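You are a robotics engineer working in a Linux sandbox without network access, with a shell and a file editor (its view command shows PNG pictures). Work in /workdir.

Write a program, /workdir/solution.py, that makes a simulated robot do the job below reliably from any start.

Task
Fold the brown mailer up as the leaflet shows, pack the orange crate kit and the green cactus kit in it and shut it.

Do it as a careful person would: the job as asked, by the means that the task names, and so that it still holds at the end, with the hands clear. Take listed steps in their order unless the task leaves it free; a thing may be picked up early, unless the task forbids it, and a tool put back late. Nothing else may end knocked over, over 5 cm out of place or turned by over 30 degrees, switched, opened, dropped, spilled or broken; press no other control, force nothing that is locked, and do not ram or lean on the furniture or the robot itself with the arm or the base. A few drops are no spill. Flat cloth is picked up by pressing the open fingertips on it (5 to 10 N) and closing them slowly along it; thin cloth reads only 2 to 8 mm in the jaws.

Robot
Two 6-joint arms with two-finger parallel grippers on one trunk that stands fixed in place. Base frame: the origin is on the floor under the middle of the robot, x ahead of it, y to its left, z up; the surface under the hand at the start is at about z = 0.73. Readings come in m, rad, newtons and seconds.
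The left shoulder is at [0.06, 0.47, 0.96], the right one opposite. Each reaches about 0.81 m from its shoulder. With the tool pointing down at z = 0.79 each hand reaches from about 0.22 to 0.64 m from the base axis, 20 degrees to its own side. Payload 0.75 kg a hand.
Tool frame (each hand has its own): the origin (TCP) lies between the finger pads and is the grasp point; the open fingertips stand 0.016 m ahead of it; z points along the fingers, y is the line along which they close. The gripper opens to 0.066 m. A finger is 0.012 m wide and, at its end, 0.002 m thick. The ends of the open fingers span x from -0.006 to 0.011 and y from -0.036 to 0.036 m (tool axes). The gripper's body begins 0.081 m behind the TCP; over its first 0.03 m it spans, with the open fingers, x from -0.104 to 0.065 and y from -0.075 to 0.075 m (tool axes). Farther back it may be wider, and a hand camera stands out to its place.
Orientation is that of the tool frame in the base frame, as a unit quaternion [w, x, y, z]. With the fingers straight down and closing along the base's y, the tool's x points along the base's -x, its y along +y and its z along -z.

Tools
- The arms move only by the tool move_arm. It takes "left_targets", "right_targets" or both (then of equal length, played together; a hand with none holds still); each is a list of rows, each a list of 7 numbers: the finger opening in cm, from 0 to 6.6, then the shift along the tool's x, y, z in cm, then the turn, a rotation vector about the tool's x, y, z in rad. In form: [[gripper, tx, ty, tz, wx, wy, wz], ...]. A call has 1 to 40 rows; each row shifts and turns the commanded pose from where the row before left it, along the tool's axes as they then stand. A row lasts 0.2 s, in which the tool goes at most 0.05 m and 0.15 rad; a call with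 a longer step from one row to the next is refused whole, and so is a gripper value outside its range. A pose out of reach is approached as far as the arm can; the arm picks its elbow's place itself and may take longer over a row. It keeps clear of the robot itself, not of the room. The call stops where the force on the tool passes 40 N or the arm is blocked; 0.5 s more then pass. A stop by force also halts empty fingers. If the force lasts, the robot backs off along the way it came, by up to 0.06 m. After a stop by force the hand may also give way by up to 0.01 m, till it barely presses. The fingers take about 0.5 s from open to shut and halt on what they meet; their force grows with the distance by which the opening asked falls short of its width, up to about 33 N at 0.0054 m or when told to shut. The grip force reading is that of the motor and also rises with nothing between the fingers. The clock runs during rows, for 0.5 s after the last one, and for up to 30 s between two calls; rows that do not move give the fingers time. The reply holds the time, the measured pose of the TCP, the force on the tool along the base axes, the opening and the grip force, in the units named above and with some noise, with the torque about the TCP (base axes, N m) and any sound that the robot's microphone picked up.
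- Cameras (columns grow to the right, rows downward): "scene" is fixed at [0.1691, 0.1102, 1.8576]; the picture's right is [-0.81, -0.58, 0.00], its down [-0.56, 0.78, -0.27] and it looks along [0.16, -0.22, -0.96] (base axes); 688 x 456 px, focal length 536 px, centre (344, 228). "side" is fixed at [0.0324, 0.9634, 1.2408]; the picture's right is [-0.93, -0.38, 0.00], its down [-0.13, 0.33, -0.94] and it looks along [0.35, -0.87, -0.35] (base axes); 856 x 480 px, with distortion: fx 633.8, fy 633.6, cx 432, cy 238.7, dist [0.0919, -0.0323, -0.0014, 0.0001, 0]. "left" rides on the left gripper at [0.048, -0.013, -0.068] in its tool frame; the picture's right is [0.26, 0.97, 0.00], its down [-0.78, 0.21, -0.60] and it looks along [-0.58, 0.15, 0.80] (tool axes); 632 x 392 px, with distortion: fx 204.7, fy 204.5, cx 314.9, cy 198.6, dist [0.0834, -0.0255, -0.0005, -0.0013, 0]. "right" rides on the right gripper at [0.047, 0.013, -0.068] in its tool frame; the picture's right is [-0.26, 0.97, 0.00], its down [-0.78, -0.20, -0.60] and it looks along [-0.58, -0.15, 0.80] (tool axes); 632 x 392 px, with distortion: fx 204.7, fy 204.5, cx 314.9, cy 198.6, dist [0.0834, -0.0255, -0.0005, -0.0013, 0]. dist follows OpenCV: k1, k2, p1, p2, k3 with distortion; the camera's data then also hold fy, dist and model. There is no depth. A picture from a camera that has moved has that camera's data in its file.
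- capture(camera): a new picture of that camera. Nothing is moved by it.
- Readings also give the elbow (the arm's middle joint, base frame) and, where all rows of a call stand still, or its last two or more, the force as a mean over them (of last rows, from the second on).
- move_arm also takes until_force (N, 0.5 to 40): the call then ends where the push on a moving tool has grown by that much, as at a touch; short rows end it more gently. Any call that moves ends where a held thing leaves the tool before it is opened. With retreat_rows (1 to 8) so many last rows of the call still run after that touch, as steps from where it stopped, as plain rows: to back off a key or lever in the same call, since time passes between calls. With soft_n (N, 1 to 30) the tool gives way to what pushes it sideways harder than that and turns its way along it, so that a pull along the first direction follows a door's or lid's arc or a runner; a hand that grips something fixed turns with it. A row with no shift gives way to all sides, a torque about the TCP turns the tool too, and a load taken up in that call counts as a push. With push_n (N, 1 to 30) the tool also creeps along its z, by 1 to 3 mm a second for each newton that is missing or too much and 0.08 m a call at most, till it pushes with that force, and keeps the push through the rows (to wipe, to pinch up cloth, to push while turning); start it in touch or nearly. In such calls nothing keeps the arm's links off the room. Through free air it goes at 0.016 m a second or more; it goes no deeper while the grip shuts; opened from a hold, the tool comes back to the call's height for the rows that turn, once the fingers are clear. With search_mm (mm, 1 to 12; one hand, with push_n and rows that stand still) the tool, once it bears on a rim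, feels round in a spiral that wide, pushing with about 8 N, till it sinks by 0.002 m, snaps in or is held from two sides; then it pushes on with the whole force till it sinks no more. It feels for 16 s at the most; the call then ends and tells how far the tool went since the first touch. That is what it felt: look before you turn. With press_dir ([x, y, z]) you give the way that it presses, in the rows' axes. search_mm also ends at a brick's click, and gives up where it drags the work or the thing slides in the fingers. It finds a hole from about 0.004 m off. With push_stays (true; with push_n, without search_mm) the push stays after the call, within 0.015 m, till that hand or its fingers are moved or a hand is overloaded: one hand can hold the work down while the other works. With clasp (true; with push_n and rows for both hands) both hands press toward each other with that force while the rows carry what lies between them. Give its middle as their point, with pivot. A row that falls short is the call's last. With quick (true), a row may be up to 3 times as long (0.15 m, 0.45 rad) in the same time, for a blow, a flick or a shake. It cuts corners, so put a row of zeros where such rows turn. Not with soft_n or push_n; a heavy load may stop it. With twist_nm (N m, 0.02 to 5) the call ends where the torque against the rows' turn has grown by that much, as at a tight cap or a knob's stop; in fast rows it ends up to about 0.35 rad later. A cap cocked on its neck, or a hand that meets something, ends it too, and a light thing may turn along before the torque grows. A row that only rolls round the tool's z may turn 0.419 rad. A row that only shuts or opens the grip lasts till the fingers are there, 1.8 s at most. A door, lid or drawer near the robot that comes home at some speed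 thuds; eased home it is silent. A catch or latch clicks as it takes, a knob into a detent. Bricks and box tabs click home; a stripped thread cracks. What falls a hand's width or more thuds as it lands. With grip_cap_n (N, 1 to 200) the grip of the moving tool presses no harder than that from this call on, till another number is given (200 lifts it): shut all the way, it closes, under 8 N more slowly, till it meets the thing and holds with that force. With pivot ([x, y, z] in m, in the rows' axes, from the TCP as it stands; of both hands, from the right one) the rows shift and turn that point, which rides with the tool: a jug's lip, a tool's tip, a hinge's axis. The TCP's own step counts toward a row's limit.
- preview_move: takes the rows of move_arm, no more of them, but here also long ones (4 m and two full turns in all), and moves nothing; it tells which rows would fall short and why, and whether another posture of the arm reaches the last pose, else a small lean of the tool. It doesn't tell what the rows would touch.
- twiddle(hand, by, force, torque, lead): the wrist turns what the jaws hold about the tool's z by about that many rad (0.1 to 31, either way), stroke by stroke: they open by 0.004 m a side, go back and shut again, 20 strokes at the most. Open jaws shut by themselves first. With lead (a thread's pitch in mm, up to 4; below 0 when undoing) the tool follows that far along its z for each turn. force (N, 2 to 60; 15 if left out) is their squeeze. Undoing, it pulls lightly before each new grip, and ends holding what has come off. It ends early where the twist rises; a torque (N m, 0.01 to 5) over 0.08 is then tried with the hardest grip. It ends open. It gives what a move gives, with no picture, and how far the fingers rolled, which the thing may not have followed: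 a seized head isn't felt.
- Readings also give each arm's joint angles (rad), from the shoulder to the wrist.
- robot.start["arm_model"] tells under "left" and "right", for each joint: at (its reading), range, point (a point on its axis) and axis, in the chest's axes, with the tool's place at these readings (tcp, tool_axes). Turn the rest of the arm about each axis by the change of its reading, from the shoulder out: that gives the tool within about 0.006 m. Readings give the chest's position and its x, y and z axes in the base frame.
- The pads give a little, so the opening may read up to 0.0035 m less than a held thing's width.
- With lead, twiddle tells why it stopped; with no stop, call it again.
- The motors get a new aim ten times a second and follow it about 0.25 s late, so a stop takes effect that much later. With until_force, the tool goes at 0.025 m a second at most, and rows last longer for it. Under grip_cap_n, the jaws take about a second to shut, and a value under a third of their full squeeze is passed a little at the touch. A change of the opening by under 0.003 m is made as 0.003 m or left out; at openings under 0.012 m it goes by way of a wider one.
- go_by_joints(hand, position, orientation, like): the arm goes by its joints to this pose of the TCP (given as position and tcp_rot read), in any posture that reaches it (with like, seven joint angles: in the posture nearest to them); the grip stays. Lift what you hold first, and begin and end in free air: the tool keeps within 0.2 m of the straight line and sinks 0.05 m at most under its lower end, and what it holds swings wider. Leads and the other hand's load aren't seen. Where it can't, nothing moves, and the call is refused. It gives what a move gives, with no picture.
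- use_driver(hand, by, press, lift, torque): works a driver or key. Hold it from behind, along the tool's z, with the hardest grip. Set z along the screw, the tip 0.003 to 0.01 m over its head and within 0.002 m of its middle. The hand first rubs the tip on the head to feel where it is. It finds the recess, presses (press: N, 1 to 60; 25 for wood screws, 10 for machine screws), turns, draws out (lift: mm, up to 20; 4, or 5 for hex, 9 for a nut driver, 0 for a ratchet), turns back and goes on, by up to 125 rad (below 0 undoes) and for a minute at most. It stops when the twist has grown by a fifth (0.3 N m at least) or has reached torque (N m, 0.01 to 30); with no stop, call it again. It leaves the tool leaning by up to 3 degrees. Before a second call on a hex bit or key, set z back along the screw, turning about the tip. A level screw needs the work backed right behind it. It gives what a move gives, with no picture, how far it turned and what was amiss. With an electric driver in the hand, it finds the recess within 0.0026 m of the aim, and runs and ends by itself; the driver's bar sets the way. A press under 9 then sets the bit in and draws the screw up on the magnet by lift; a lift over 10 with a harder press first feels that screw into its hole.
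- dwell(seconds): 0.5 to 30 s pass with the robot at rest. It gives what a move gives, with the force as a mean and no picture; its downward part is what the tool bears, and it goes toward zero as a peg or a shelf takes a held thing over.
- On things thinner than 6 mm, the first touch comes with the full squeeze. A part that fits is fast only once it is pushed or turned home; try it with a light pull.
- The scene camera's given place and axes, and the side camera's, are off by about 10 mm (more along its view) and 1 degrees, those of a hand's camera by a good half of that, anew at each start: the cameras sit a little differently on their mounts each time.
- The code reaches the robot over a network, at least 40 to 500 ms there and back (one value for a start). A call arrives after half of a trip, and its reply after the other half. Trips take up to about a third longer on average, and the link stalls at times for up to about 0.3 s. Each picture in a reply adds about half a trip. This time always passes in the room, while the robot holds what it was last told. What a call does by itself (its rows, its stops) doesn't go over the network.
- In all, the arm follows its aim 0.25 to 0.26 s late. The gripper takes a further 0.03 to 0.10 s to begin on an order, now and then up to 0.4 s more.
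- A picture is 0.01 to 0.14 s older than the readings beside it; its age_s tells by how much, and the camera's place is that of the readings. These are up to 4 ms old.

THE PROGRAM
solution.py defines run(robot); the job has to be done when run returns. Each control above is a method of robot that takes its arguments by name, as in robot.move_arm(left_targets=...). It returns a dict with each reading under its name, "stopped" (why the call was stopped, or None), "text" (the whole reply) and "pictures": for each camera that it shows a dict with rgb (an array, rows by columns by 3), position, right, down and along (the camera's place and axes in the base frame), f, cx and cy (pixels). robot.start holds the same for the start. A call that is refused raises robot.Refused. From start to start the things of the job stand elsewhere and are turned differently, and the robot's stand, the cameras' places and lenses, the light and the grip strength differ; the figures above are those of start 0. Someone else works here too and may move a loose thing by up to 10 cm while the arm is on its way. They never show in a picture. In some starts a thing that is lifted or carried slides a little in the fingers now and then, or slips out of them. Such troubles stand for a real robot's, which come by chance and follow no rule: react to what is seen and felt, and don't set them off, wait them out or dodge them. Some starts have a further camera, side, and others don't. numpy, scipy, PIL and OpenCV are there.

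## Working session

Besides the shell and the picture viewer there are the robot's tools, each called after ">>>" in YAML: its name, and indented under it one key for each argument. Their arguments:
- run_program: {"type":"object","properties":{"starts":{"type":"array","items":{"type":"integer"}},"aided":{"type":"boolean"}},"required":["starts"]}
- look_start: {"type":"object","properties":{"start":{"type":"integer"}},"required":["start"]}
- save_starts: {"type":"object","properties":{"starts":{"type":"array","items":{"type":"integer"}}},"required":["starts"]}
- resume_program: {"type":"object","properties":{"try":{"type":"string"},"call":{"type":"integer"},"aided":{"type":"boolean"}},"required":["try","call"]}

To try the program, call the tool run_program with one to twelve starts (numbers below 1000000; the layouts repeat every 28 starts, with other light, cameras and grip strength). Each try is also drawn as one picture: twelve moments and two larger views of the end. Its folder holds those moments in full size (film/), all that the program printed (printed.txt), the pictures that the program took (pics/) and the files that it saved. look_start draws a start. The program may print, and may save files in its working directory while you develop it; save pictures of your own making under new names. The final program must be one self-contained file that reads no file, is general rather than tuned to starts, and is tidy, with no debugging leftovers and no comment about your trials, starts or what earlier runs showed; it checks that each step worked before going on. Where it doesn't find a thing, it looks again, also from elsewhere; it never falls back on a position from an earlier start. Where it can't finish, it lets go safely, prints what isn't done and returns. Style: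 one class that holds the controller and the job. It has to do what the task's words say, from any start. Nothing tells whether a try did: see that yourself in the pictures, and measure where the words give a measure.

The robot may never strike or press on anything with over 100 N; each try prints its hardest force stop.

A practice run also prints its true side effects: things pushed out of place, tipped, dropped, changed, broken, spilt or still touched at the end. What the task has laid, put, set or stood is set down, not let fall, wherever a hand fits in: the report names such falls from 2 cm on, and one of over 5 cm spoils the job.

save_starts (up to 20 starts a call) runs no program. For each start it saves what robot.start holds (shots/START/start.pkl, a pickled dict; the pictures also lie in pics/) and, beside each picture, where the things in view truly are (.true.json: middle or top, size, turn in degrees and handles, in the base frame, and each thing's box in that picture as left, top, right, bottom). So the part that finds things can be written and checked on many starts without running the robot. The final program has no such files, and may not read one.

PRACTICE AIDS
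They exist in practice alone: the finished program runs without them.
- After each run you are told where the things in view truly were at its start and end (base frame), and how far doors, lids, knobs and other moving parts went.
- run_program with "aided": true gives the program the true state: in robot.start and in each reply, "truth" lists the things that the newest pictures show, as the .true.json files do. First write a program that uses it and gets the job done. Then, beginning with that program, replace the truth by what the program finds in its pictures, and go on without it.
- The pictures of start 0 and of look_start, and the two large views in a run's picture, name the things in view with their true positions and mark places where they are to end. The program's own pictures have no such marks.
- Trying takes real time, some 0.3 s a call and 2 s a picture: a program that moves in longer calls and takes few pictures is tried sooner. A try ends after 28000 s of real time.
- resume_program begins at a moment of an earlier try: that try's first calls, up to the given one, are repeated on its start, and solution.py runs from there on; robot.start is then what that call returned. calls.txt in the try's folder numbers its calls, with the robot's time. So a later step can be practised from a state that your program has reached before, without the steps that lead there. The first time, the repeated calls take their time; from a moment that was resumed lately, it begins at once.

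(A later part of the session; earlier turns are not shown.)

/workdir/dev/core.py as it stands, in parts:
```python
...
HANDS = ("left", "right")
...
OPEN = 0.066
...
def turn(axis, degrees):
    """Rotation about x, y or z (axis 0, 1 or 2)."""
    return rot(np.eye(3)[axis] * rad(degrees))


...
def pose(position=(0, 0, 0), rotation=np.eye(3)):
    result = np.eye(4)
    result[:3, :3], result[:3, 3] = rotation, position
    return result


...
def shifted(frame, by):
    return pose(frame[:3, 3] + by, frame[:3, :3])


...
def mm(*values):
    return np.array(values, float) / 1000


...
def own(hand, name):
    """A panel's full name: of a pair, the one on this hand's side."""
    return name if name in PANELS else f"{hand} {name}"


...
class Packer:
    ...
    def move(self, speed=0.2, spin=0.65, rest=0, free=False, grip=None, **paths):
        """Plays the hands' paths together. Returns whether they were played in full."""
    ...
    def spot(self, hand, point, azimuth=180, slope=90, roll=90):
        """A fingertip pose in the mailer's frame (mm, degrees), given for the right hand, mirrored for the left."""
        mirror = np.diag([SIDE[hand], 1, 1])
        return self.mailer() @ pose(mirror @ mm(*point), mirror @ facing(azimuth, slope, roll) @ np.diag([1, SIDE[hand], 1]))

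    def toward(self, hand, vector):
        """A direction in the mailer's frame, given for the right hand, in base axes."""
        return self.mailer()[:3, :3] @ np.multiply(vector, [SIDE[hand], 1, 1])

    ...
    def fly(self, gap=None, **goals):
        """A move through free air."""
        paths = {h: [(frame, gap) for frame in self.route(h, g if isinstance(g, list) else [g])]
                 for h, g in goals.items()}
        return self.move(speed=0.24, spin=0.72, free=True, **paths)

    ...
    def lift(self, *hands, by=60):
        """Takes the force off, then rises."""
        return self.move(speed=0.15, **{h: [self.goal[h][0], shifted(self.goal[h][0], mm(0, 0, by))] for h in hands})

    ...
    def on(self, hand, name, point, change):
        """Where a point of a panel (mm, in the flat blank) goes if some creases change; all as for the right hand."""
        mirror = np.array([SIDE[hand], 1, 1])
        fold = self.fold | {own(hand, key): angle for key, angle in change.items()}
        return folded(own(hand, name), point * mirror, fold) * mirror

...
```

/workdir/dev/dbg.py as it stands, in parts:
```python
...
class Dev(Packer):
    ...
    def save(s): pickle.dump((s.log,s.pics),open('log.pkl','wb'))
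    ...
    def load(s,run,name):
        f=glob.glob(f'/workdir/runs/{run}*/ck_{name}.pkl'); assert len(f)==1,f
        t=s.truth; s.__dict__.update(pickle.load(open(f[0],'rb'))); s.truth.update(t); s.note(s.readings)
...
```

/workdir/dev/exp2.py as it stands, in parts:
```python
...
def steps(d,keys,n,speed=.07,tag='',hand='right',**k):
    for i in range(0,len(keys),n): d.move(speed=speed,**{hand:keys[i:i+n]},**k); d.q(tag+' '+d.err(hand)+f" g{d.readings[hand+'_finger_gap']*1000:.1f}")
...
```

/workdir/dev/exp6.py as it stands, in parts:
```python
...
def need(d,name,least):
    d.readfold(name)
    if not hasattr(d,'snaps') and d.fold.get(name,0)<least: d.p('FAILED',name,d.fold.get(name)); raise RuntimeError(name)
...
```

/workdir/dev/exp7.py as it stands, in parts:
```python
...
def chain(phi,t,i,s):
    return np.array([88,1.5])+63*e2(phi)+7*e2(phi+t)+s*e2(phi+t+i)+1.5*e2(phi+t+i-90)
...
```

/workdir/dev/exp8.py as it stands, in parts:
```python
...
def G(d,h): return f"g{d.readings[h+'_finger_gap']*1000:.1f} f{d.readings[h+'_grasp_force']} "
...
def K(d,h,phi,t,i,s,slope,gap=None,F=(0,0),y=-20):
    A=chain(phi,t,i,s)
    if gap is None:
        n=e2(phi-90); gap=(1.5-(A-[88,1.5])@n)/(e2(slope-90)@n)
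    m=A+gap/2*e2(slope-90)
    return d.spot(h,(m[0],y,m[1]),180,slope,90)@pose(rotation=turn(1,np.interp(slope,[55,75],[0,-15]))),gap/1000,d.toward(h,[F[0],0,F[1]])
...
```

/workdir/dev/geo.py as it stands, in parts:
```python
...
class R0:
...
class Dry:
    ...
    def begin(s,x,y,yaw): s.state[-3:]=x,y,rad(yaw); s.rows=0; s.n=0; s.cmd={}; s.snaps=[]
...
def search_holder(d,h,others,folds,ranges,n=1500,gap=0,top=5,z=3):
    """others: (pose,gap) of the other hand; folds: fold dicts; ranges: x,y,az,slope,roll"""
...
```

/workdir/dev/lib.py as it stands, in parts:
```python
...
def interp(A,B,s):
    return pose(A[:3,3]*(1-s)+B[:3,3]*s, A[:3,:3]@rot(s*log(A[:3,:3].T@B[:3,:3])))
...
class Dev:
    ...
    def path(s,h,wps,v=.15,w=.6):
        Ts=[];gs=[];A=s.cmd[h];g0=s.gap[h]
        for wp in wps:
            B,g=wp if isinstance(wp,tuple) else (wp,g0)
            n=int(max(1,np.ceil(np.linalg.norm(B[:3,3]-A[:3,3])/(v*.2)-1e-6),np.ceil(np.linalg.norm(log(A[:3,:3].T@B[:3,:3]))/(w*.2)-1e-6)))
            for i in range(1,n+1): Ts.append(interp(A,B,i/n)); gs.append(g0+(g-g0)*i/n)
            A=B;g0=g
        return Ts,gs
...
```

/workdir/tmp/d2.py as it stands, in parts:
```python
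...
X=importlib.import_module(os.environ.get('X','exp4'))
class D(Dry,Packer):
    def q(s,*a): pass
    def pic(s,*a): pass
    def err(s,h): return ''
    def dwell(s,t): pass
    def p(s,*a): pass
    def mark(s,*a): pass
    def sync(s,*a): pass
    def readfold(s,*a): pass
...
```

View /workdir/start0/pics/000_side.png

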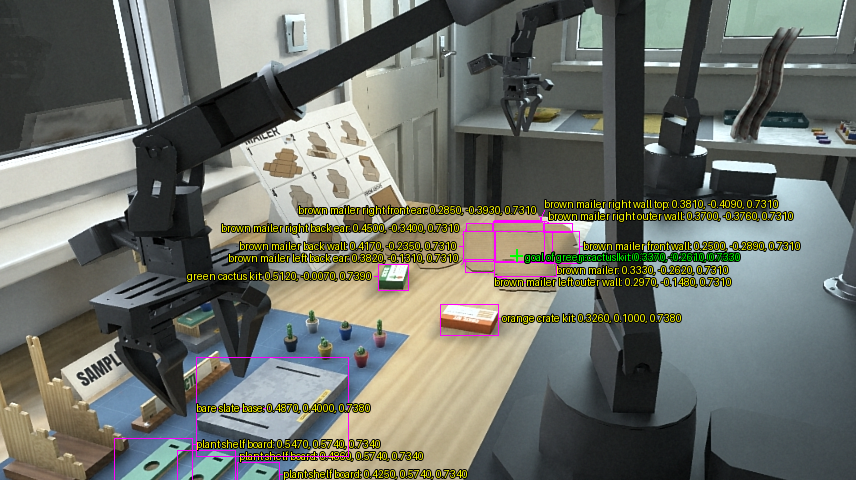

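```bash
cd /workdir; cat dev/L; dev/L 37 | sed -E 's/ (lid|tf|low)=[-0-9]+//g' | cut -c1-230; echo; dev/L 38 | sed -E 's/ (lid|tf|low)=[-0-9]+//g' | cut -c1-230; cat dev/exp2.py | head -12; cat tmp/d2.py; cat dev/geo.py
```

```text
#!/bin/bash
# L run [from] [to]: compact log
f=$(ls -d /workdir/runs/$(printf %03d ${1%%_*})_*${2:-}* | head -1)/log.txt
sed -E 's/ r\[[^]]*\]//g; s/\[ +/[/g; s/ +/ /g; s/ \]/]/g; s/ 0\.73[12] / /' $f | cut -c1-230 | sed -n "${3:-1},${4:-400}p"
151 285s (np.float64(0.04), array([0., 0., -18.])) | 0.407 -0.044 -98.0 0 bw=76 fw=84 lbe=-1 lfe=-4 rbe=83 rfe=81 riw=87 rwt=1
153 288s up g39.5 f0.1 r e[1. 1.2 0.4] F[-5.1 -4.6 3.] | 0.407 -0.044 -98.0 0 bw=76 fw=83 lbe=-1 lfe=-4 rbe=83 rfe=82 riw=94 rlw=42 row=54 rwt=1
154 290s up g38.9 f0.7 r e[2.2 -2.1 0.4] F[-5. -5.6 5.4] | 0.407 -0.044 -98.0 0 bw=75 fw=82 lbe=-1 lfe=-4 rbe=88 rfe=88 riw=106 rlw=42 row=84 rwt=3
CHECKPOINT rightup call 154 clock 289.6
155 291s ridge g37.0 f2.8 r e[2.5 -0.5 1.1] F[-4. -5.6 9.7] | 0.407 -0.044 -98.0 0 bw=75 fw=82 lbe=-1 lfe=-4 rbe=92 rfe=89 riw=116 rlw=42 row=88 rwt=4
156 292s ridge g34.9 f3.4 r e[2.8 -0.5 -0.5] F[3.7 2.8 3.1] | 0.407 -0.044 -98.0 0 bw=75 fw=82 lbe=-1 lfe=-4 rbe=89 rfe=89 riw=121 rlw=42 row=88 rwt=3
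157 294s ridge g35.8 f6.2 r e[2.9 0.1 -5.2] F[-2.9 0.5 14.2] | 0.407 -0.044 -98.0 0 bw=76 fw=82 lbe=-1 lfe=-4 rbe=90 rfe=90 riw=127 rlw=42 row=90 rwt=9
158 295s ridge g42.3 f7.3 r e[2. -0.5 -8.] F[-1.5 1.8 17.9] | 0.407 -0.044 -98.0 0 bw=76 fw=82 lbe=-1 lfe=-4 rbe=90 rfe=90 riw=127 rlw=42 row=90 rwt=11
159 296s ridge g42.8 f9.3 r e[2.2 0.6 -7.1] F[-1.9 0.3 21.9] | 0.407 -0.044 -98.0 0 bw=76 fw=82 lbe=-1 lfe=-4 rbe=90 rfe=90 riw=127 rlw=42 row=90 rwt=11
160 298s ridge g46.2 f12.2 r e[2. 1.9 -8.4] F[0.8 3.3 22.7] | 0.407 -0.044 -98.0 0 bw=76 fw=82 lbe=-1 lfe=-4 rbe=90 rfe=90 riw=126 rlw=42 row=90 rwt=12
CHECKPOINT rightridge call 162 clock 298.0

163 300s in g42.4 f29.0 r e[0.8 1.5 -7.4] F[4.9 8.7 -3.2] | 0.406 -0.045 -98.0 0 bw=76 fw=82 lbe=-1 lfe=-4 rbe=90 rfe=90 riw=128 rlw=42 row=90 rwt=11
164 301s in g32.2 f17.1 r e[0.6 1. -2.3] F[0.9 2.2 1.2] | 0.406 -0.045 -98.0 0 bw=76 fw=82 lbe=-1 lfe=-4 rbe=90 rfe=90 riw=126 rlw=42 row=90 rwt=19
165 303s in g25.3 f19.1 r e[1.7 0.6 4.4] F[1.2 -0.5 4.2] | 0.406 -0.045 -98.0 0 bw=77 fw=82 lbe=-1 lfe=-4 rbe=90 rfe=90 riw=123 rlw=42 row=90 rwt=29
166 305s in g18.2 f17.9 r e[2.4 1.3 7.7] F[-10. -10. 21.8] | 0.406 -0.045 -98.0 0 bw=78 fw=82 lbe=-1 lfe=-4 rbe=90 rfe=90 riw=123 rlw=44 row=90 rwt=41
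167 307s in g12.7 f17.7 r e[2.8 1.7 9.7] F[-9.3 -10.4 20.1] | 0.406 -0.045 -98.0 0 bw=78 fw=82 lbe=-1 lfe=-4 rbe=90 rfe=90 riw=123 rlw=44 row=90 rwt=49
168 308s shut g8.3 f30.0 | 0.406 -0.045 -98.0 0 bw=79 fw=82 lbe=-1 lfe=-4 rbe=90 rfe=90 riw=123 rlw=44 row=90 rwt=56
CHECKPOINT rightshut call 168 clock 308.1
169 310s out g25.1 f0.1 r e[1.6 -1.5 0.5] F[4.6 3.5 -4.9] | 0.406 -0.045 -98.0 0 bw=80 fw=82 lbe=-1 lfe=-4 rbe=90 rfe=90 riw=119 rlw=41 row=90 rwt=36
170 313s out g44.0 f1.3 r e[1.5 -2.6 -1.8] F[0.9 -1.8 2.8] | 0.406 -0.045 -98.0 0 bw=78 fw=82 lbe=-1 lfe=-4 rbe=88 rfe=88 riw=93 rlw=41 row=84 rwt=26
CHECKPOINT rightout call 170 clock 312.6
171 314s ridge g44.9 f4.9 r e[2.6 -2.2 -3.7] F[-2.5 -0.8 12.3] | 0.406 -0.045 -98.0 0 bw=79 fw=82 lbe=-1 lfe=-4 rbe=88 rfe=89 riw=101 rlw=41 row=86 rwt=28
172 315s ridge g51.2 f7.9 r e[2.8 -2.1 -5.2] F[-1.8 -0.5 16.9] | 0.406 -0.045 -98.0 0 bw=79 fw=82 lbe=-1 lfe=-4 rbe=89 rfe=89 riw=101 rlw=41 row=86 rwt=31
173 317s ridge g54.0 f9.5 r e[3.8 0. -6.5] F[-5. -0.4 24.8] | 0.406 -0.045 -98.0 0 bw=79 fw=82 lbe=-1 lfe=-4 rbe=88 rfe=89 riw=95 rlw=41 row=86 rwt=38
174 318s ridge g54.7 f12.8 r e[4.2 0.8 -6.6] F[-2.7 -0.1 29.1] | 0.406 -0.045 -98.0 0 bw=79 fw=82 lbe=-1 lfe=-4 rbe=89 rfe=89 riw=91 rlw=41 row=86 rwt=42
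CHECKPOINT rightridge call 176 clock 318.5
from core import *
from exp1 import calibrate,relook,VIEWS
def start(d,x=.34,y=-.03):
    d.fly(left=d.spot('left',(100,0,100)),right=d.spot('right',(170,0,100)))
    d.hold('left',d.spot('left',(30,45,3),185,65,80)); d.q('held')
    d.drag('left',np.r_[x-d.state[-3],y-d.state[-2],0]); d.q('dragged'); d.lift('left',by=25)
def steps(d,keys,n,speed=.07,tag='',hand='right',**k):
    for i in range(0,len(keys),n): d.move(speed=speed,**{hand:keys[i:i+n]},**k); d.q(tag+' '+d.err(hand)+f" g{d.readings[hand+'_finger_gap']*1000:.1f}")
def pinch_wing(d,lean,y=180):
    key=d.swinger('right','wing',y+3,90); pitch0=d.fold.get('back',0)+d.fold.get('lid',0)
    def wk(back,pitch,gap=0,depth=22):
        return d.spot('right',d.on('right','wing',(76.5+depth,y,1.5),{'back':back,'lid':pitch-back,'wing':90}),90,90-(pitch-pitch0)-lean,0),gap
import sys,os; sys.path.insert(0,'/workdir/dev')
from geo import *
import importlib
X=importlib.import_module(os.environ.get('X','exp4'))
class D(Dry,Packer):
    def q(s,*a): pass
    def pic(s,*a): pass
    def err(s,h): return ''
    def dwell(s,t): pass
    def p(s,*a): pass
    def mark(s,*a): pass
    def sync(s,*a): pass
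    def readfold(s,*a): pass
X.relook=lambda *a:None
d=D(R0(21)); d.verbose=bool(os.environ.get('V')); d.begin(.38,-.045,-90)
UP={'back':75,'lid':-12,'front':75,'right wing':65}|{f'{h} {e} ear':87 for h in HANDS for e in('front','back')}
d.fly(gap=OPEN,**{h:d.spot(h,(150,0,170),180,85,90) for h in HANDS})
for f in sys.argv[1:]:
    print('==',f); exec(f if '(' in f or '=' in f else f'X.{f}(d)'); print(d.rows*.2,'s')
if os.environ.get('SHOW'): d.show(*map(int,os.environ['SHOW'].split(',')))
"""dry run: kinematics and clearances of the job's paths, no simulator"""
import pickle,os
from core import *
import core
from scipy.spatial import cKDTree
np.set_printoptions(precision=1,suppress=True,linewidth=190)
def boxpts(x,y,z,step=8):
    g=[np.linspace(a,b,max(2,int((b-a)/step)+1)) for a,b in(x,y,z)]
    P=np.stack(np.meshgrid(*g),-1).reshape(-1,3)
    return P[np.any([np.isin(P[:,i],(g[i][0],g[i][-1])) for i in range(3)],0)]
def parts(hand,gap):
    out={}
    for s,n in((1,'f+'),(-1,'f-')):
        P=[]
        for d in np.r_[0:30:2,30:98:5]:
            w=4.8+min(d,75)*.31; t=2+min(d,75)*.39
            for u in np.linspace(-1,1,5):
                P+= [(u*w,s*gap*500,-d),(u*max(4.8,w*.45),s*(gap*500+t),-d)]
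        out[n]=np.array(P)
    out['rail']=boxpts((-23,17),(-75,75),(-131,-97))
    out['d405']=np.vstack([boxpts((-110,-62),(-22,22),(-166,-100)),boxpts((-62,-20),(-15,15),(-150,-125))])
    out['cam']=boxpts((34,60),np.array((-12,12))+13*SIDE[hand],(-104,-80))
    out['body']=boxpts((-25,25),(-30,30),(-230,-131),12)
    return {k:v/1000 for k,v in out.items()}
def panel_pts(name,step=.003):
    o=np.array(PANELS[name][3],np.float32)/1000; lo,hi=o.min(0),o.max(0)
    G=np.stack(np.meshgrid(*[np.linspace(a,b,int((b-a)/step)+2) for a,b in zip(lo,hi)]),-1).reshape(-1,2)
    G=G[[cv2.pointPolygonTest(o*1000,tuple(map(float,g*1000)),True)>-.1 for g in G]]
    return np.c_[G,np.full(len(G),.0015)]
PP={n:panel_pts(n) for n in PANELS}; TREES={n:cKDTree(p) for n,p in PP.items()}
def clear(hand,T,gap,M,fold,lim=8,skip=()):
    res={}; F=panel_frames(fold)
    for k,P in parts(hand,gap).items():
        W=apply(T,P)
        if k[0]!='f':
            z=(W[:,2].min()-TABLE)*1000
            if z<lim: res[k,'table']=z
        d=np.hypot(np.maximum(W[:,0]-.18,0),np.maximum(W[:,2]-.835,0)).min()*1000
        if d<lim+5: res[k,'plate']=d
        for n in PANELS:
            if n in skip or (k[0]=='f' and np.allclose(F[n],np.eye(4))): continue
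            d=TREES[n].query(apply(inv(M@F[n]),W),distance_upper_bound=.03)[0].min()*1000-1.5
            if d<(lim if k[0]!='f' else lim/2): res[k,n]=d
    return res
def hands_apart(A,B):
    a,b=[np.vstack([apply(T,p) for p in parts(h,g).values()]) for h,(T,g) in zip(HANDS,(A,B))]
    return cKDTree(a).query(b)[0].min()*1000
def draw(items,M,fold,views=((-90,35),(0,10),(-90,90)),size=520,scale=1000,centre=(0,.02,.08)):
    ims=[]; F=panel_frames(fold)
    for az,el in views:
        e=np.array([np.cos(rad(az))*np.cos(rad(el)),np.sin(rad(az))*np.cos(rad(el)),np.sin(rad(el))]); r=np.array([-np.sin(rad(az)),np.cos(rad(az)),0]); u=np.cross(e,r)
        px=lambda P:np.round(np.c_[(P-centre)@r,-(P-centre)@u]*scale+size/2).astype(np.int32)
        im=np.full((size,size,3),255,np.uint8)
        for n in PANELS: cv2.polylines(im,[px(apply(F[n],corners(n,.0015)))],True,(30,90,160),1,cv2.LINE_AA)
        for h,T,g in items:
            for k,P in parts(h,g).items(): cv2.polylines(im,[cv2.convexHull(px(apply(inv(M)@T,P)))],True,(200,0,0) if h=='left' else (0,130,0),1,cv2.LINE_AA)
        ims.append(im)
    return np.hstack(ims)
class R0:
    class Refused(Exception): pass
    def __init__(s,n): s.start=pickle.load(open(f'/workdir/shots/{n%28}/start.pkl','rb'))
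class Dry:
    """mixin: replaces motion and sight"""
    verbose=True
    def begin(s,x,y,yaw): s.state[-3:]=x,y,rad(yaw); s.rows=0; s.n=0; s.cmd={}; s.snaps=[]
    def p(s,*a): print(*a)
    def move(s,speed=.2,spin=.65,rest=0,free=False,**paths):
        import traceback
        extra={k:paths.pop(k) for k in list(paths) if k not in HANDS}
        rows={h:s.sampled(h,p if isinstance(p,list) else [p],speed,spin) for h,p in paths.items()}
        N=max(map(len,rows.values())); s.rows+=N+rest+3; s.n+=1; worst={}; msg=[]; hh=ca=1e3; lo={h:np.full(6,9.) for h in rows}; hi={h:-lo[h] for h in rows}; jump=0
        for i in range(N):
            for h,r in rows.items():
                s.goal[h]=T,g,f=r[min(i,len(r)-1)]; q=inverse(inv(s.shoulder[h])@T,s.joints[h]); jump=max(jump,np.abs(q-s.joints[h]).max()); s.joints[h]=s.planned[h]=q
                lo[h]=np.minimum(lo[h],q); hi[h]=np.maximum(hi[h],q)
                s.cmd[h]=s.shoulder[h]@forward(q+GIVE*(forward(q)[1].T@f))[0],g
                for k,d in clear(h,T,g,s.mailer(),s.fold).items(): worst[(h[0],)+k]=min(d,worst.get((h[0],)+k,99))
            hh=min(hh,hands_apart(*[s.goal[h][:2] for h in HANDS]))
            if hh<70 and len(s.cmd)==2: ca=min(ca,hands_apart(*[s.cmd[h] for h in HANDS]))
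        for h in rows:
            if lo[h][2]<.55: msg.append(f'{h} REACH q3={lo[h][2]:.2f}')
            if lo[h][4]<.26 and hi[h][4]>-.26: msg.append(f'{h} SING q5={lo[h][4]:.2f}..{hi[h][4]:.2f}')
            if hi[h][1]>1.14: msg.append(f'{h} Q2LIM {hi[h][1]:.2f}')
            if hi[h][4]>2.1 or lo[h][4]<-1.75: msg.append(f'{h} Q5LIM')
            for j in(3,5):
                if max(hi[h][j],-lo[h][j])>2.9: msg.append(f'{h} Q{j+1}LIM {lo[h][j]:.2f}..{hi[h][j]:.2f}')
        if jump>.45: msg.append(f'JUMP {jump:.2f}')
        if hh<20 or ca<12: msg.append(f'HANDS {hh:.0f} cmd {ca:.0f}')
        st=[f'{f.name}:{f.lineno}' for f in traceback.extract_stack()[:-1] if f.name not in('<module>','run')][-2:]
        c=' '.join(f"{a}.{b}/{''.join(w[0] for w in n.split()) if ' ' in n else n}={d:.0f}" for (a,b,n),d in worst.items())
        if s.verbose or msg or c: print(s.n,'>'.join(st),''.join(h[0] for h in rows),N,*msg,c)
        s.snaps.append(([(h,*s.goal[h][:2]) for h in HANDS],s.mailer(),dict(s.fold)))
        return True
    def tip(s,hand,joints=None,state=None): return s.shoulder[hand]@forward(s.joints[hand] if joints is None else joints)[0]
    def show(s,*ns,**k): cv2.imwrite('/workdir/tmp/a.png',np.vstack([draw(*s.snaps[n-1],**k) for n in ns]))
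def cloud(hand,T,gap,every=3): return np.vstack([apply(T,p[::every]) for p in parts(hand,gap).values()])
def card(M,fold,raised=True):
    F=panel_frames(fold); P=[apply(M@F[n],PP[n][::2]) for n in PANELS if not np.allclose(F[n],np.eye(4))]
    return np.vstack(P) if P else np.zeros((0,3))
def kin_margin(d,h,T):
    q=inverse(inv(d.shoulder[h])@T,np.array([0,0,1.5,0,1.,0]))
    return min((q[2]-.55)*100,(1.15-q[1])*200,(abs(q[4])-.26)*100,(2.1-q[4])*100,(2.9-abs(q[5]))*100,(2.9-abs(q[3]))*100)
def search_holder(d,h,others,folds,ranges,n=1500,gap=0,top=5,z=3):
    """others: (pose,gap) of the other hand; folds: fold dicts; ranges: x,y,az,slope,roll"""
    o='left' if h=='right' else 'right'; M=d.mailer()
    TH=cKDTree(np.vstack([cloud(o,k[0],k[1]) for k in others])); C=np.vstack([card(M,f) for f in folds]+[np.full((1,3),9.)]); TC=cKDTree(C)
    PS=parts(h,gap); P=np.vstack([p[::3] for p in PS.values()]); B=np.vstack([p[::3] for k,p in PS.items() if k[0]!='f'])
    def score(v):
        T=d.spot(h,(v[0],v[1],z),*v[2:]); k=kin_margin(d,h,T)
        if k<0: return (k,k,0,0,0)
        W=apply(T,P); b=apply(T,B)
        s=(k+15,TH.query(W,distance_upper_bound=.06)[0].min()*1000-8,TC.query(W,distance_upper_bound=.06)[0].min()*1000,min((b[:,2].min()-TABLE)*1000,np.hypot(np.maximum(W[:,0]-.18,0),np.maximum(W[:,2]-.835,0)).min()*1000))
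        return (min(s),*s)
    R=np.array(ranges,float); rng=np.random.default_rng(0); V=rng.uniform(R[:,0],R[:,1],(n//2,5)); S=[score(v) for v in V]
    for it in range(10):
        best=np.argsort([-s[0] for s in S])[:12]; N=np.clip(V[rng.choice(best,n//20)]+rng.normal(0,1,(n//20,5))*(R[:,1]-R[:,0])*.06,R[:,0],R[:,1])
        V=np.vstack([V,N]); S+=[score(v) for v in N]
    shown=[]
    for i in np.argsort([-s[0] for s in S]):
        if all(np.abs((V[i]-u)/(R[:,1]-R[:,0]+1e-6)).max()>.25 for u in shown):
            shown.append(V[i]); print(np.round(V[i]),'min,kin+15,hand-8,card,table',np.round(S[i]))
            if len(shown)>=top: break
def best_orientation(d,h,point,fold,ranges,other=None,touch=(),n=500,gap=0,near=None):
    """orientation with most clearance; fingers may touch the panels in `touch`"""
    M=d.mailer(); F=panel_frames(fold); PS=parts(h,gap)
    def tree(names): return cKDTree(np.vstack([apply(M@F[k],PP[k]) for k in names if not np.allclose(F[k],np.eye(4))]+[np.full((1,3),9.)]))
    TA=tree(PANELS); TF=tree([k for k in PANELS if k not in touch]); TH=cKDTree(cloud(*other)) if other else None
    B=np.vstack([p[::2] for k,p in PS.items() if k[0]!='f']); Fi=np.vstack([p[::2] for k,p in PS.items() if k[0]=='f'])
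    def score(v):
        T=d.spot(h,point,*v); k=kin_margin(d,h,T); b=apply(T,B); f=apply(T,Fi)
        s=(k+12,TA.query(b,distance_upper_bound=.05)[0].min()*1000,TF.query(f,distance_upper_bound=.05)[0].min()*1000+12,(b[:,2].min()-TABLE)*1000,TH.query(b,distance_upper_bound=.06)[0].min()*1000-8 if TH else 99)
        return (min(min(s),25)-(0 if near is None else .08*norm(v-near)),*s)
    R=np.array(ranges,float); rng=np.random.default_rng(0); V=rng.uniform(R[:,0],R[:,1],(n//2,3)); S=[score(v) for v in V]
    for it in range(8):
        best=np.argsort([-s[0] for s in S])[:6]; N=np.clip(V[rng.choice(best,n//16)]+rng.normal(0,1,(n//16,3))*(R[:,1]-R[:,0])*.04,R[:,0],R[:,1])
        V=np.vstack([V,N]); S+=[score(v) for v in N]
    i=np.argmax([s[0] for s in S]); print(np.round(point),np.round(V[i]),'kin+12,body,finger+12,table,hand-8',np.round(S[i][1:])); return V[i]
```

```bash
cd /workdir; cat > tmp/s1.py <<'E'
import sys,os; sys.path.insert(0,'/workdir/dev')
from geo import *
import exp8 as X
class D(Dry,Packer): pass
d=D(R0(21))
for h,yaw in(('right',-95),('left',-90)):
  d.begin(.405,-.04,yaw); o=HANDS[h=='left']
  fold={'back':80,'lid':-12,'front':80,'right wing':50}|{f'{k} {e} ear':88 for k in ({'right':['right'],'left':HANDS}[h]) for e in('front','back')}
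  if h=='left': fold|={'right outer':90,'right top':90,'right inner':90}
  oth=[X.K(d,h,90,59,60,16,sl,g,y=-20)[:2] for sl,g in((38,42),(27,52))]
  print(h)
  for z,x in((18,-78),):
    search_holder(d,o,oth,[fold],[(x,x+.1),(-35,35),(140,200),(45,70),(-30,210)],z=z,top=4)
E
python3 tmp/s1.py
```

```text
right
[-78.   5. 181.  45. -30.] min,kin+15,hand-8,card,table [ 7. 20.  7.  7. 30.]
[-78.   6. 181.  49. -24.] min,kin+15,hand-8,card,table [ 6. 17.  7.  6. 36.]
[-78.  33. 152.  49.   8.] min,kin+15,hand-8,card,table [ 5. 29.  6.  5. 41.]
[-78.   4. 169.  48. 167.] min,kin+15,hand-8,card,table [ 5. 34.  6.  5. 16.]
left
[-78.   5. 182.  46. -30.] min,kin+15,hand-8,card,table [ 7. 48.  7.  7. 33.]
[-78.   6. 179.  45. -30.] min,kin+15,hand-8,card,table [ 7. 44.  7.  7. 32.]
[-78.  22. 164.  52.  37.] min,kin+15,hand-8,card,table [ 5. 29.  5.  5. 52.]
[-78.   8. 175.  53. -30.] min,kin+15,hand-8,card,table [ 5. 42.  5.  6. 46.]
```

```bash
cd /workdir; cat > tmp/s1.py <<'E'
import sys,os; sys.path.insert(0,'/workdir/dev')
from geo import *
import exp8 as X
class D(Dry,Packer): pass
d=D(R0(21))
for h,yaw in(('right',-95),('left',-90)):
 for yr in(-20,-35):
  d.begin(.405,-.04,yaw); o=HANDS[h=='left']
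  fold={'back':80,'lid':-12,'front':80,'right wing':50,f'{h} front ear':0,f'{h} back ear':0}
  if h=='left': fold|={'right outer':90,'right top':90,'right inner':90}
  oth=[X.K(d,h,90,59,60,16,sl,g,y=yr)[:2] for sl,g in((35,42),(27,52))]
  print(h,yr)
  for z,x in((18,-78),):
    search_holder(d,o,oth,[fold],[(x,x+.1),(-35,35),(140,200),(42,70),(-50,130)],z=z,top=3)
E
python3 tmp/s1.py
```

```text
right -20
[-78.  26. 168.  51. -50.] min,kin+15,hand-8,card,table [15. 20. 15. 15. 44.]
[-78.  29. 166.  50. -50.] min,kin+15,hand-8,card,table [14. 21. 16. 14. 42.]
[-78.  26. 168.  51. -50.] min,kin+15,hand-8,card,table [14. 20. 15. 14. 43.]
right -35
[-78.  25. 169.  51. -50.] min,kin+15,hand-8,card,table [14. 19. 14. 14. 44.]
[-78.  30. 166.  50. -50.] min,kin+15,hand-8,card,table [14. 21. 14. 14. 42.]
[-78.  30. 151.  44.   2.] min,kin+15,hand-8,card,table [13. 15. 14. 13. 31.]
left -20
[-78.  28. 164.  52. -50.] min,kin+15,hand-8,card,table [15. 29. 15. 15. 49.]
[-78.  28. 165.  52. -50.] min,kin+15,hand-8,card,table [15. 29. 15. 15. 48.]
[-78.  29. 165.  51. -50.] min,kin+15,hand-8,card,table [14. 29. 16. 14. 47.]
left -35
[-78.   6. 183.  54. -39.] min,kin+15,hand-8,card,table [16. 54. 17. 16. 49.]
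[-78.   6. 183.  54. -41.] min,kin+15,hand-8,card,table [16. 54. 17. 16. 49.]
[-78.  -5. 191.  46. -38.] min,kin+15,hand-8,card,table [14. 56. 14. 14. 35.]
```

```bash
cd /workdir; cat > dev/exp10.py <<'E'
from exp9 import *
def onridge(d,h,t,sl,F,margin=0,over=11,y=-20,phi=90):
    A=np.array([88,1.5])+63*e2(phi)+7*e2(phi+t)+[0,2]+over*e2(180+sl)
    gap=(89.5+margin-A[0])/e2(sl-90)[0]; m=A+gap/2*e2(sl-90)
    return d.spot(h,(m[0],y,m[1]),180,sl,90),gap/1000,d.toward(h,[0,0,-F])
def foot(d,h,t,i,s=48,off=2,push=0,pull=0,y=20):
    o=HANDS[h=='left']; a=90+t+i; p=chain(90,t,i,s)-(3+off)*e2(a-90)*0+off*e2(a-90); F=-push*e2(a-90)+pull*e2(a)
    return d.spot(o,(-p[0],y,p[1]),168,50,-40),0,d.toward(h,[F[0],0,F[1]])
def vee(d,h):
    o=HANDS[h=='left']; d.sync(); d.readfold(own(h,'top'),own(h,'inner')); t0,i0=d.fold[own(h,'top')],d.fold[own(h,'inner')]
    d.move(**{h:onridge(d,h,t0,36,15)}); d.lift(o,by=95)
    d.fly(gap=0,**{o:[d.spot(o,(0,10,95),170,58,60),d.spot(o,(-25,20,75),168,50,-40),foot(d,h,t0,i0,off=14)[0]]}); d.q('ready'); d.mark(h+'ready')
    def go(tag,a,b,**k): d.move(speed=.05,rest=1,**{h:a,o:b},**k); d.q(f'{tag} '+G(d,h)+d.err(h)+' '+d.err(o))
    for t,i in((t0,i0),(20,130),(35,130),(50,125),(59,121)): go(f't{t}',onridge(d,h,t,34,15),foot(d,h,t,i,push=2,pull=2))
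    d.mark(h+'vee'); d.pic(h); d.pic(o)
    for t,F in((65,20),(75,25),(90,30)):
        go(f'press{F}',onridge(d,h,t,28,F,2),foot(d,h,t,180-t,push=3,pull=3))
        if 'click' in d.heard: break
    d.dwell(3); d.q('dwelt'); d.mark(h+'pressed')
    go('off',onridge(d,h,90,28,10,2),foot(d,h,90,90,off=20)); d.pic(h); d.pic(o)
    d.move(speed=.05,**{h:[onridge(d,h,90,28,0,4),shifted(onridge(d,h,90,28,0,4)[0],d.toward(h,mm(15,0,25)))]}); d.q('free')
E
X=exp10 python3 tmp/d2.py "d.readings['right_grasp_force']=0; d.begin(.407,-.044,-98); d.fold=dict(UP)|{'right outer':90,'right top':11,'right inner':127,'left back ear':0,'left front ear':0}" "d.move(left=(d.spot('left',(25,-8,3),180,72,180),.04),right=X.onridge(d,'right',11,38,20))" "X.vee(d,'right')"
cat > solution.py <<'E'
import sys; sys.path.insert(0,'/workdir/dev')
from dbg import *
import exp10 as X
def run(robot):
    d=Dev(robot)
    try: d.load('037_start49','rightridge'); d.ncall=162; X.vee(d,'right')
    except RuntimeError: pass
    finally: d.save()
E
ls runs/037_start49 | head -30; tail -5 runs/037_start49/calls.txt | cut -c1-200
```

```text
== d.readings['right_grasp_force']=0; d.begin(.407,-.044,-98); d.fold=dict(UP)|{'right outer':90,'right top':11,'right inner':127,'left back ear':0,'left front ear':0}
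0.0 s
== d.move(left=(d.spot('left',(25,-8,3),180,72,180),.04),right=X.onridge(d,'right',11,38,20))
1  lr 12 r.f+/rt=0 r.f+/ri=0 r.f-/ro=0 r.f-/rfe=0
3.0 s
== X.vee(d,'right')
2 vee:11 r 1 r.f+/rt=0 r.f+/ri=0 r.f-/ro=0 r.f-/rfe=0
5 vee:14>go:13 rl 2 r.f+/rt=0 r.f+/ri=0 r.f-/ro=0 r.f-/rfe=1 l.f+/ri=1 l.f-/ri=1
6 vee:14>go:13 rl 1 r.f+/rt=1 r.f+/ri=1 r.f-/ro=0 r.f-/rfe=0 l.f+/ri=-1 l.f-/ri=-1
7 vee:14>go:13 rl 2 r.f+/rt=1 r.f+/ri=1 r.f-/ro=0 r.f-/rfe=1 l.f+/ri=-1 l.f-/ri=-1
8 vee:14>go:13 rl 1 r.f+/rt=1 r.f+/ri=1 r.f-/ro=0 r.f-/rfe=1 l.f+/ri=-1 l.f-/ri=-1
9 vee:14>go:13 rl 1 r.f+/rt=0 r.f+/ri=0 r.f-/ro=0 r.f-/rfe=0 l.f+/ri=-1 l.f+/rbe=3 l.f-/ri=-1
10 vee:17>go:13 rl 1 r.f+/rt=-1 r.f+/ri=-1 r.f-/ro=2 r.f-/rfe=3 l.f+/ri=-1 l.f+/rbe=4 l.f-/ri=-1
11 vee:17>go:13 rl 1 r.f+/rt=-1 r.f+/ri=-1 r.f-/ro=2 r.f-/rfe=3 l.f+/ri=-0 l.f+/rbe=4 l.f-/ri=-1
12 vee:17>go:13 rl 1 r.f+/ro=4 r.f+/rt=-1 r.f+/ri=-1 r.f-/ro=2 r.f-/rfe=3 l.f+/ri=-1 l.f-/ri=-1
13 vee:20>go:13 rl 3 r.f+/ro=4 r.f+/rt=-1 r.f+/ri=-1 r.f-/ro=2 r.f-/rfe=3 l.f+/ri=-1 l.f-/ri=-1
14 vee:21 r 5 r.f+/ro=4 r.f+/rt=-1 r.f+/ri=-1 r.f-/ro=3 r.f-/rfe=4
23.200000000000003 s
calls.txt
ck_rightridge.pkl
ck_rightup.pkl
film
film.png
log.pkl
log.txt
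p_00_right.png
p_01_left.png
pics
printed.txt
solution.py
158 294.9 s move_arm
159 296.2 s move_arm
160 298.0 s move_arm
161 298.2 s capture
162 298.5 s capture
```

>>> resume_program:
  try: "037_start49"
  call: 162
  aided: true

```text
start 49: the program ran to its end; ended at 329 s after 18 calls; force stops 1, the hardest at 43 N; side effects: mailer right inner is still touched; picture: runs/040_start49/film.png
truly, at the start (base frame, m): brown mailer middle [0.297, -0.045, 0.731], turned -93.0 degrees; orange crate kit middle [0.491, 0.193, 0.738], turned -96.0 degrees; brown mailer inside top [0.301, -0.046, 0.733], turned -93.0 degrees; green cactus kit middle [0.346, 0.296, 0.739], turned -103.0 degrees; pink-potted cactus middle [0.43, 0.365, 0.753], turned -81.0 degrees; blue-potted cactus middle [0.49, 0.365, 0.745], turned -63.0 degrees; yellow-potted cactus middle [0.49, 0.425, 0.747], turned -72.0 degrees; red-potted cactus middle [0.43, 0.425, 0.745], turned -90.0 degrees; white-potted cactus middle [0.55, 0.365, 0.749], turned -45.0 degrees; black-potted cactus middle [0.55, 0.425, 0.753], turned -54.0 degrees; bare slate base middle [0.487, 0.55, 0.738], turned -90.0 degrees; brown mailer front wall middle [0.209, -0.04, 0.731], turned to 0.0 degrees (shut 90.0, open 0.0); brown mailer right outer wall middle [0.29, -0.165, 0.731], turned to -0.0 degrees (shut 90.0, open 0.0); brown mailer back wall middle [0.385, -0.051, 0.731], turned to -0.0 degrees (shut 90.0, open 0.0); brown mailer right front ear middle [0.204, -0.15, 0.731], turned to -0.0 degrees (shut 90.0, open 0.0); brown mailer right wall top middle [0.288, -0.2, 0.731], turned to 0.0 degrees (shut 90.0, open 0.0)
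truly, at the end (base frame, m): brown mailer middle [0.409, -0.059, 0.732], turned -105.0 degrees; orange crate kit middle [0.511, 0.196, 0.738], turned -77.0 degrees; brown mailer inside top [0.413, -0.06, 0.733], turned -105.0 degrees; green cactus kit middle [0.346, 0.296, 0.739], turned -103.0 degrees; brown mailer right wall top middle [0.385, -0.146, 0.798], turned to 20.0 degrees (shut 90.0, open 0.0); brown mailer right inner wall middle [0.392, -0.122, 0.78], turned to 113.3 degrees (shut 90.0, open 0.0); brown mailer right outer wall middle [0.385, -0.146, 0.763], turned to 88.0 degrees (shut 90.0, open 0.0); brown mailer back wall middle [0.47, -0.076, 0.762], turned to 77.8 degrees (shut 90.0, open 0.0); brown mailer right front ear middle [0.349, -0.132, 0.766], turned to 89.0 degrees (shut 90.0, open 0.0); brown mailer right back ear middle [0.423, -0.152, 0.766], turned to 89.0 degrees (shut 90.0, open 0.0); brown mailer front wall middle [0.348, -0.043, 0.762], turned to 77.8 degrees (shut 90.0, open 0.0); brown mailer right lid wing middle [0.456, -0.17, 0.85], turned to 41.9 degrees (shut 90.0, open 0.0); brown mailer lid middle [0.495, -0.083, 0.845], turned to -8.3 degrees (shut 90.0, open 0.0); brown mailer left back ear middle [0.498, 0.03, 0.761], turned to -1.0 degrees (shut 90.0, open 0.0); brown mailer left outer wall middle [0.44, 0.056, 0.731], turned to -0.0 degrees (shut 90.0, open 0.0); brown mailer left front ear middle [0.375, 0.064, 0.761], turned to -4.5 degrees (shut 90.0, open 0.0)
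truly, parts that move: brown mailer front wall turns from 90 (shut) to 0 (open) degrees: 0 at the start, 0 to 81.5 on the way, 77.8 at the end; brown mailer right outer wall turns from 90 (shut) to 0 (open) degrees: -0 at the start, -0 to 90.4 on the way, 88 at the end; brown mailer back wall turns from 90 (shut) to 0 (open) degrees: -0 at the start, -0 to 78.7 on the way, 77.8 at the end; brown mailer right front ear turns from 90 (shut) to 0 (open) degrees: -0 at the start, -0 to 90 on the way, 89 at the end; brown mailer right wall top turns from 90 (shut) to 0 (open) degrees: 0 at the start, 0 to 35.3 on the way, 20 at the end; brown mailer right inner wall turns from 90 (shut) to 0 (open) degrees: 126.1 at the start, 113.3 to 129.7 on the way, 113.3 at the end; brown mailer left outer wall turns from 90 (shut) to 0 (open) degrees: 0 at the start, -1.1 to 0 on the way, -0 at the end; brown mailer left front ear turns from 90 (shut) to 0 (open) degrees: -4.5 at the start, -4.5 to -4.5 on the way, -4.5 at the end
```

```bash
cd /workdir; dev/L 40 | sed -E 's/ (lid|tf|low|lbe|lfe|rlw)=[-0-9]+//g' | cut -c1-240
```

```text
165 309s ready | 0.404 -0.048 0.747 -99.0 11 bw=76 fw=82 llw=-1 rfe=90 riw=128 row=90 rwt=12
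CHECKPOINT rightready call 165 clock 309.2
166 311s t12.0 g24.1 f12.7 r e[-0.2 -6.2 -10.] F[-1.7 -1.2 17.1] l e[-1.5 3. -7.5] F[-7.3 10.8 3.4] | 0.405 -0.047 0.745 -99.0 9 bw=76 fw=81 llw=-1 rfe=90 riw=128 row=90 rwt=12
167 313s t20 g24.4 f7.7 r e[-0.2 -7. -10.6] F[-5.3 -4.4 15.] l e[-0.5 4.4 -5.9] F[-7.9 14.2 7.1] | 0.406 -0.048 0.747 -99.0 10 bw=77 fw=80 llw=-1 rfe=90 riw=126 row=90 rwt=19
168 314s t35 g31.4 f25.6 r e[1.1 -10.9 -15.1] F[-7. -10. 18.4] l e[2.5 5.2 -2.6] F[-7.7 17. 7.9] | 0.409 -0.057 0.741 -101.0 6 bw=77 fw=78 llw=-1 rfe=90 riw=126 row=90 rwt=20
169 316s t50 g30.7 f11.2 r e[2.3 -11.8 -13.] F[-7.7 -10.5 19.1] l e[6.9 7.5 -1.1] F[-7.2 17.5 9.9] | 0.411 -0.056 0.744 -102.0 8 bw=77 fw=78 llw=-1 rfe=90 riw=124 row=90 rwt=26
170 317s t59 g31.6 f11.5 r e[3.4 -11.6 -13.] F[-9.5 -10.2 19.2] l e[8.2 7.9 -2.6] F[-8.1 19.5 8.8] | 0.412 -0.056 0.744 -102.0 8 bw=78 fw=78 llw=-1 rfe=90 riw=123 row=90 rwt=32
CHECKPOINT rightvee call 170 clock 317.2
173 320s press20 g47.5 f20.0 r e[2.4 -11.4 -13.7] F[-5.5 -8. 28.9] l e[5.1 2.2 -2.5] F[5.8 -1.6 5.3] | 0.411 -0.062 0.736 -102.0 3 bw=78 fw=78 rbe=90 rfe=90 riw=122 row=90 rwt=33
174 321s press25 g47.7 f20.2 r e[2.7 -11.2 -12.6] F[-10.1 -9.3 34.8] l e[5. 1.8 -1.9] F[5.1 -1.4 5.] | 0.41 -0.062 0.736 -102.0 3 bw=78 fw=78 rbe=90 rfe=90 riw=120 row=90 rwt=35
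 STOPPED stopped in row 2 (right hand): the force on the tool passed its limit at 43 N (the readings are from after the
175 322s press30 g55.2 f9.3 r e[0. 0. 0.] F[-0.6 -2.7 6.3] l e[0. 0. 0.] F[-5.5 8.9 3.1] | 0.41 -0.063 0.733 -102.0 1 bw=78 fw=78 rbe=90 rfe=90 riw=120 row=90 rwt=34
176 325s dwelt | 0.41 -0.061 0.738 -102.0 5 bw=79 fw=79 rbe=90 rfe=90 riw=122 row=90 rwt=33
CHECKPOINT rightpressed call 176 clock 325.3
177 327s off g44.2 f5.0 r e[3.2 -7.8 -8.9] F[-3.7 -4.3 11.2] l e[2.9 0.1 0.6] F[11.6 -14.2 -6.4] | 0.406 -0.054 0.743 -99.0 8 bw=79 fw=78 rbe=89 rfe=89 riw=118 row=89 rwt=27
180 329s free | 0.409 -0.059 -105.0 0 bw=78 fw=78 rbe=89 rfe=89 riw=113 row=88 rwt=20
```

```bash
cd /workdir
cat > dev/exp11.py <<'E'
from exp10 import *
def grab2(d,h,F=12,sl=29,az=180):
    d.sync(); d.readfold('back','front',own(h,'back ear'),own(h,'front ear'))
    S={'back':1,'front':-1}
    def edge(w,L,ch={}): return d.on(h,w+' ear',(85+L,S[w]*(56.5+np.interp(L,[28,53],[58.5,44.5])),1.5),ch)
    Ls=np.linspace(10,53,44); span=[edge('back',L)[1]-edge('front',L)[1] for L in Ls]; L=Ls[np.abs(np.subtract(span,71)).argmin()]
    d.p('grab',L,edge('back',L),edge('front',L))
    def at(w,z=0,less=0):
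        a,b=[edge(n,L,{n:d.fold[n]*(1-w)+91*w,n+' ear':d.fold[own(h,n+' ear')]*(1-w)+85*w}) for n in S]
        return d.spot(h,(a+b)/2+[-23,0,z],az,sl,0),min(OPEN,(a[1]-b[1]-5-less)/1000)
    d.lift(h,by=95); d.fly(gap=OPEN,**{h:[d.spot(h,(60,0,110),180,50,90),at(0,35)[0],at(0,12)[0]]}); d.pic(h)
    K=[(*at(0),[0,0,-4])]+[(*at(w),[0,0,-7]) for w in(.3,.6,1)]+[(*at(1,less=5),[0,0,-F])]
    d.move(speed=.04,**{h:at(0)}); d.fold.update(back=90,front=90)
    steps(d,K,1,hand=h,tag='grab',speed=.04,rest=2); d.pic(h); d.mark(h+'grab')
def N(d,h,phi,t,i,s,slope,gap=None,Fn=0,Ft=0,y=-20):
    th=phi+t+i; face=slope+23
    A=chain(phi,t,i,s) if th>=face else chain(phi,t,i,62)-(62-s)*e2(face)
    A=A+2*e2(slope-90)*np.interp(th,[150,200],[1,0]); A[1]=max(A[1],3)
    if gap is None: gap=(89.5-A[0])/e2(slope-90)[0]
    m=A+gap/2*e2(slope-90); F=Fn*e2(th+90)+Ft*e2(th)
    return d.spot(h,(m[0],y,m[1]),180,slope,90)@pose(rotation=turn(1,np.interp(slope,[60,80],[0,-15]))),gap/1000,d.toward(h,[F[0],0,F[1]])
def spiral(d,h):
    d.sync(); d.readfold(own(h,'outer'),own(h,'inner')); p0=d.fold[own(h,'outer')]; i0=d.fold[own(h,'inner')]; k=lambda *a:N(d,h,*a)
    T=k(p0,0,i0,28,45,0)[0]
    d.fly(gap=0,**{h:[d.spot(h,(250,-20,90),180,55,90),shifted(T,d.toward(h,mm(30,0,15))),shifted(T,d.toward(h,mm(12,0,1)))]}); d.fold[own(h,'outer')]=0;d.fold[own(h,'inner')]=0
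    i=i0+10
    steps(d,[k(p0,0,i0,28,45,0),k(12,3,i-3,28,45,0),k(25,4,i,28,48,8),k(35,4,i,28,52,20),k(45,4,i,28,55,35),k(58,4,i,28,57,45),k(70,4,i,28,58,55),k(80,4,i,28,58,58),k(90,5,i+2,28,60,60,1)],3,hand=h,tag='up'); d.mark(h+'up')
    i=i0+24
    steps(d,[k(91,12,i-3,30,60,60,2.5,2),k(91,30,i,34,58,62,2.5,2.5),k(91,50,i,38,55,60,2.5,2.5),k(91,70,i,42,60,54,2.2,2.2),k(90,92,i+3,45,70,None,2,2)],1,hand=h,tag='top',rest=1); d.pic(h); d.mark(h+'top')
    steps(d,[k(90,90,72,47,80,None,2,2),k(90,90,82,48,86,None,2,2),k(90,90,90,48,90,None,0,2)],1,hand=h,tag='in',rest=1)
    T,g,F=d.goal[h]; d.move(rest=3,**{h:(T,0,F)}); d.q('shut '+G(d,h)); d.mark(h+'shut')
    d.move(speed=.05,rest=3,**{h:[(T,g) for g in (.016,.022,.03)]}); d.q('opened '+G(d,h)); d.pic(h); d.mark(h+'opened')
E
X=exp11 python3 tmp/d2.py "d.readings['right_grasp_force']=0; d.begin(.403,-.041,-103); d.fold=dict(UP)|{'back':66,'front':76,'right inner':28,'right outer':5,'left back ear':64,'left front ear':64,'right wing':50}" "d.move(left=(d.spot('left',(10,-8,3),180,70,180),.04))" "X.grab2(d,'left')" "X.spiral(d,'right')"
cat > solution.py <<'E'
import sys; sys.path.insert(0,'/workdir/dev')
from dbg import *
import exp11 as X
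def run(robot):
    d=Dev(robot)
    try: d.load('039_start49','rightraised'); d.ncall=164; X.grab2(d,'left'); X.need(d,'back',84); X.spiral(d,'right')
    except RuntimeError: pass
    finally: d.save()
E
```

```text
== d.readings['right_grasp_force']=0; d.begin(.403,-.041,-103); d.fold=dict(UP)|{'back':66,'front':76,'right inner':28,'right outer':5,'left back ear':64,'left front ear':64,'right wing':50}
0.0 s
== d.move(left=(d.spot('left',(10,-8,3),180,70,180),.04))
2.8000000000000003 s
== X.grab2(d,'left')
4 grab2:13 l 2 l.f+/lbe=0 l.f-/lfe=2
5 grab2:14>steps:8 l 1 l.f+/lbe=-1 l.f+/lw=3 l.f-/lfe=1
6 grab2:14>steps:8 l 1 l.f+/lbe=0 l.f-/lfe=4
7 grab2:14>steps:8 l 1 l.f+/lbe=3 l.f-/lfe=3
8 grab2:14>steps:8 l 2 l.f+/lbe=2 l.f-/lfe=3 l.rail/lw=6
9 grab2:14>steps:8 l 1 l.rail/lw=6
17.2 s
== X.spiral(d,'right')
10 spiral:25>fly:577 r 7 JUMP 0.50 
15 spiral:29>steps:8 r 2 r.d405/rw=4
16 spiral:29>steps:8 r 2 r.d405/rw=4
17 spiral:29>steps:8 r 1 r.f-/rfe=2 r.d405/rw=-0
18 spiral:29>steps:8 r 2 r.f-/rfe=1 r.d405/rw=-1
19 spiral:30>steps:8 r 2 r.f-/rfe=1 r.d405/lid=7 r.d405/rw=-1 r.f+/front=1
20 spiral:30>steps:8 r 1 r.f+/front=-0 r.f-/rfe=1 r.d405/rw=-0
21 spiral:30>steps:8 r 1 r.f+/front=0 r.f-/front=3 r.f-/rfe=1 r.d405/rw=0
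22 spiral:31 r 1 r.f+/front=0 r.f+/rfe=-0 r.f-/front=0 r.f-/rfe=-1 r.d405/rw=0
23 spiral:32 r 3 r.f+/front=0 r.f-/rfe=4 r.d405/rw=0
36.0 s
```

```bash
cd /workdir; sed -i 's/sl=29,az=180/sl=29,az=173/; s/Fn=0,Ft=0,y=-20/Fn=0,Ft=0,y=-14/' dev/exp11.py; echo ok
```

```text
ok
```

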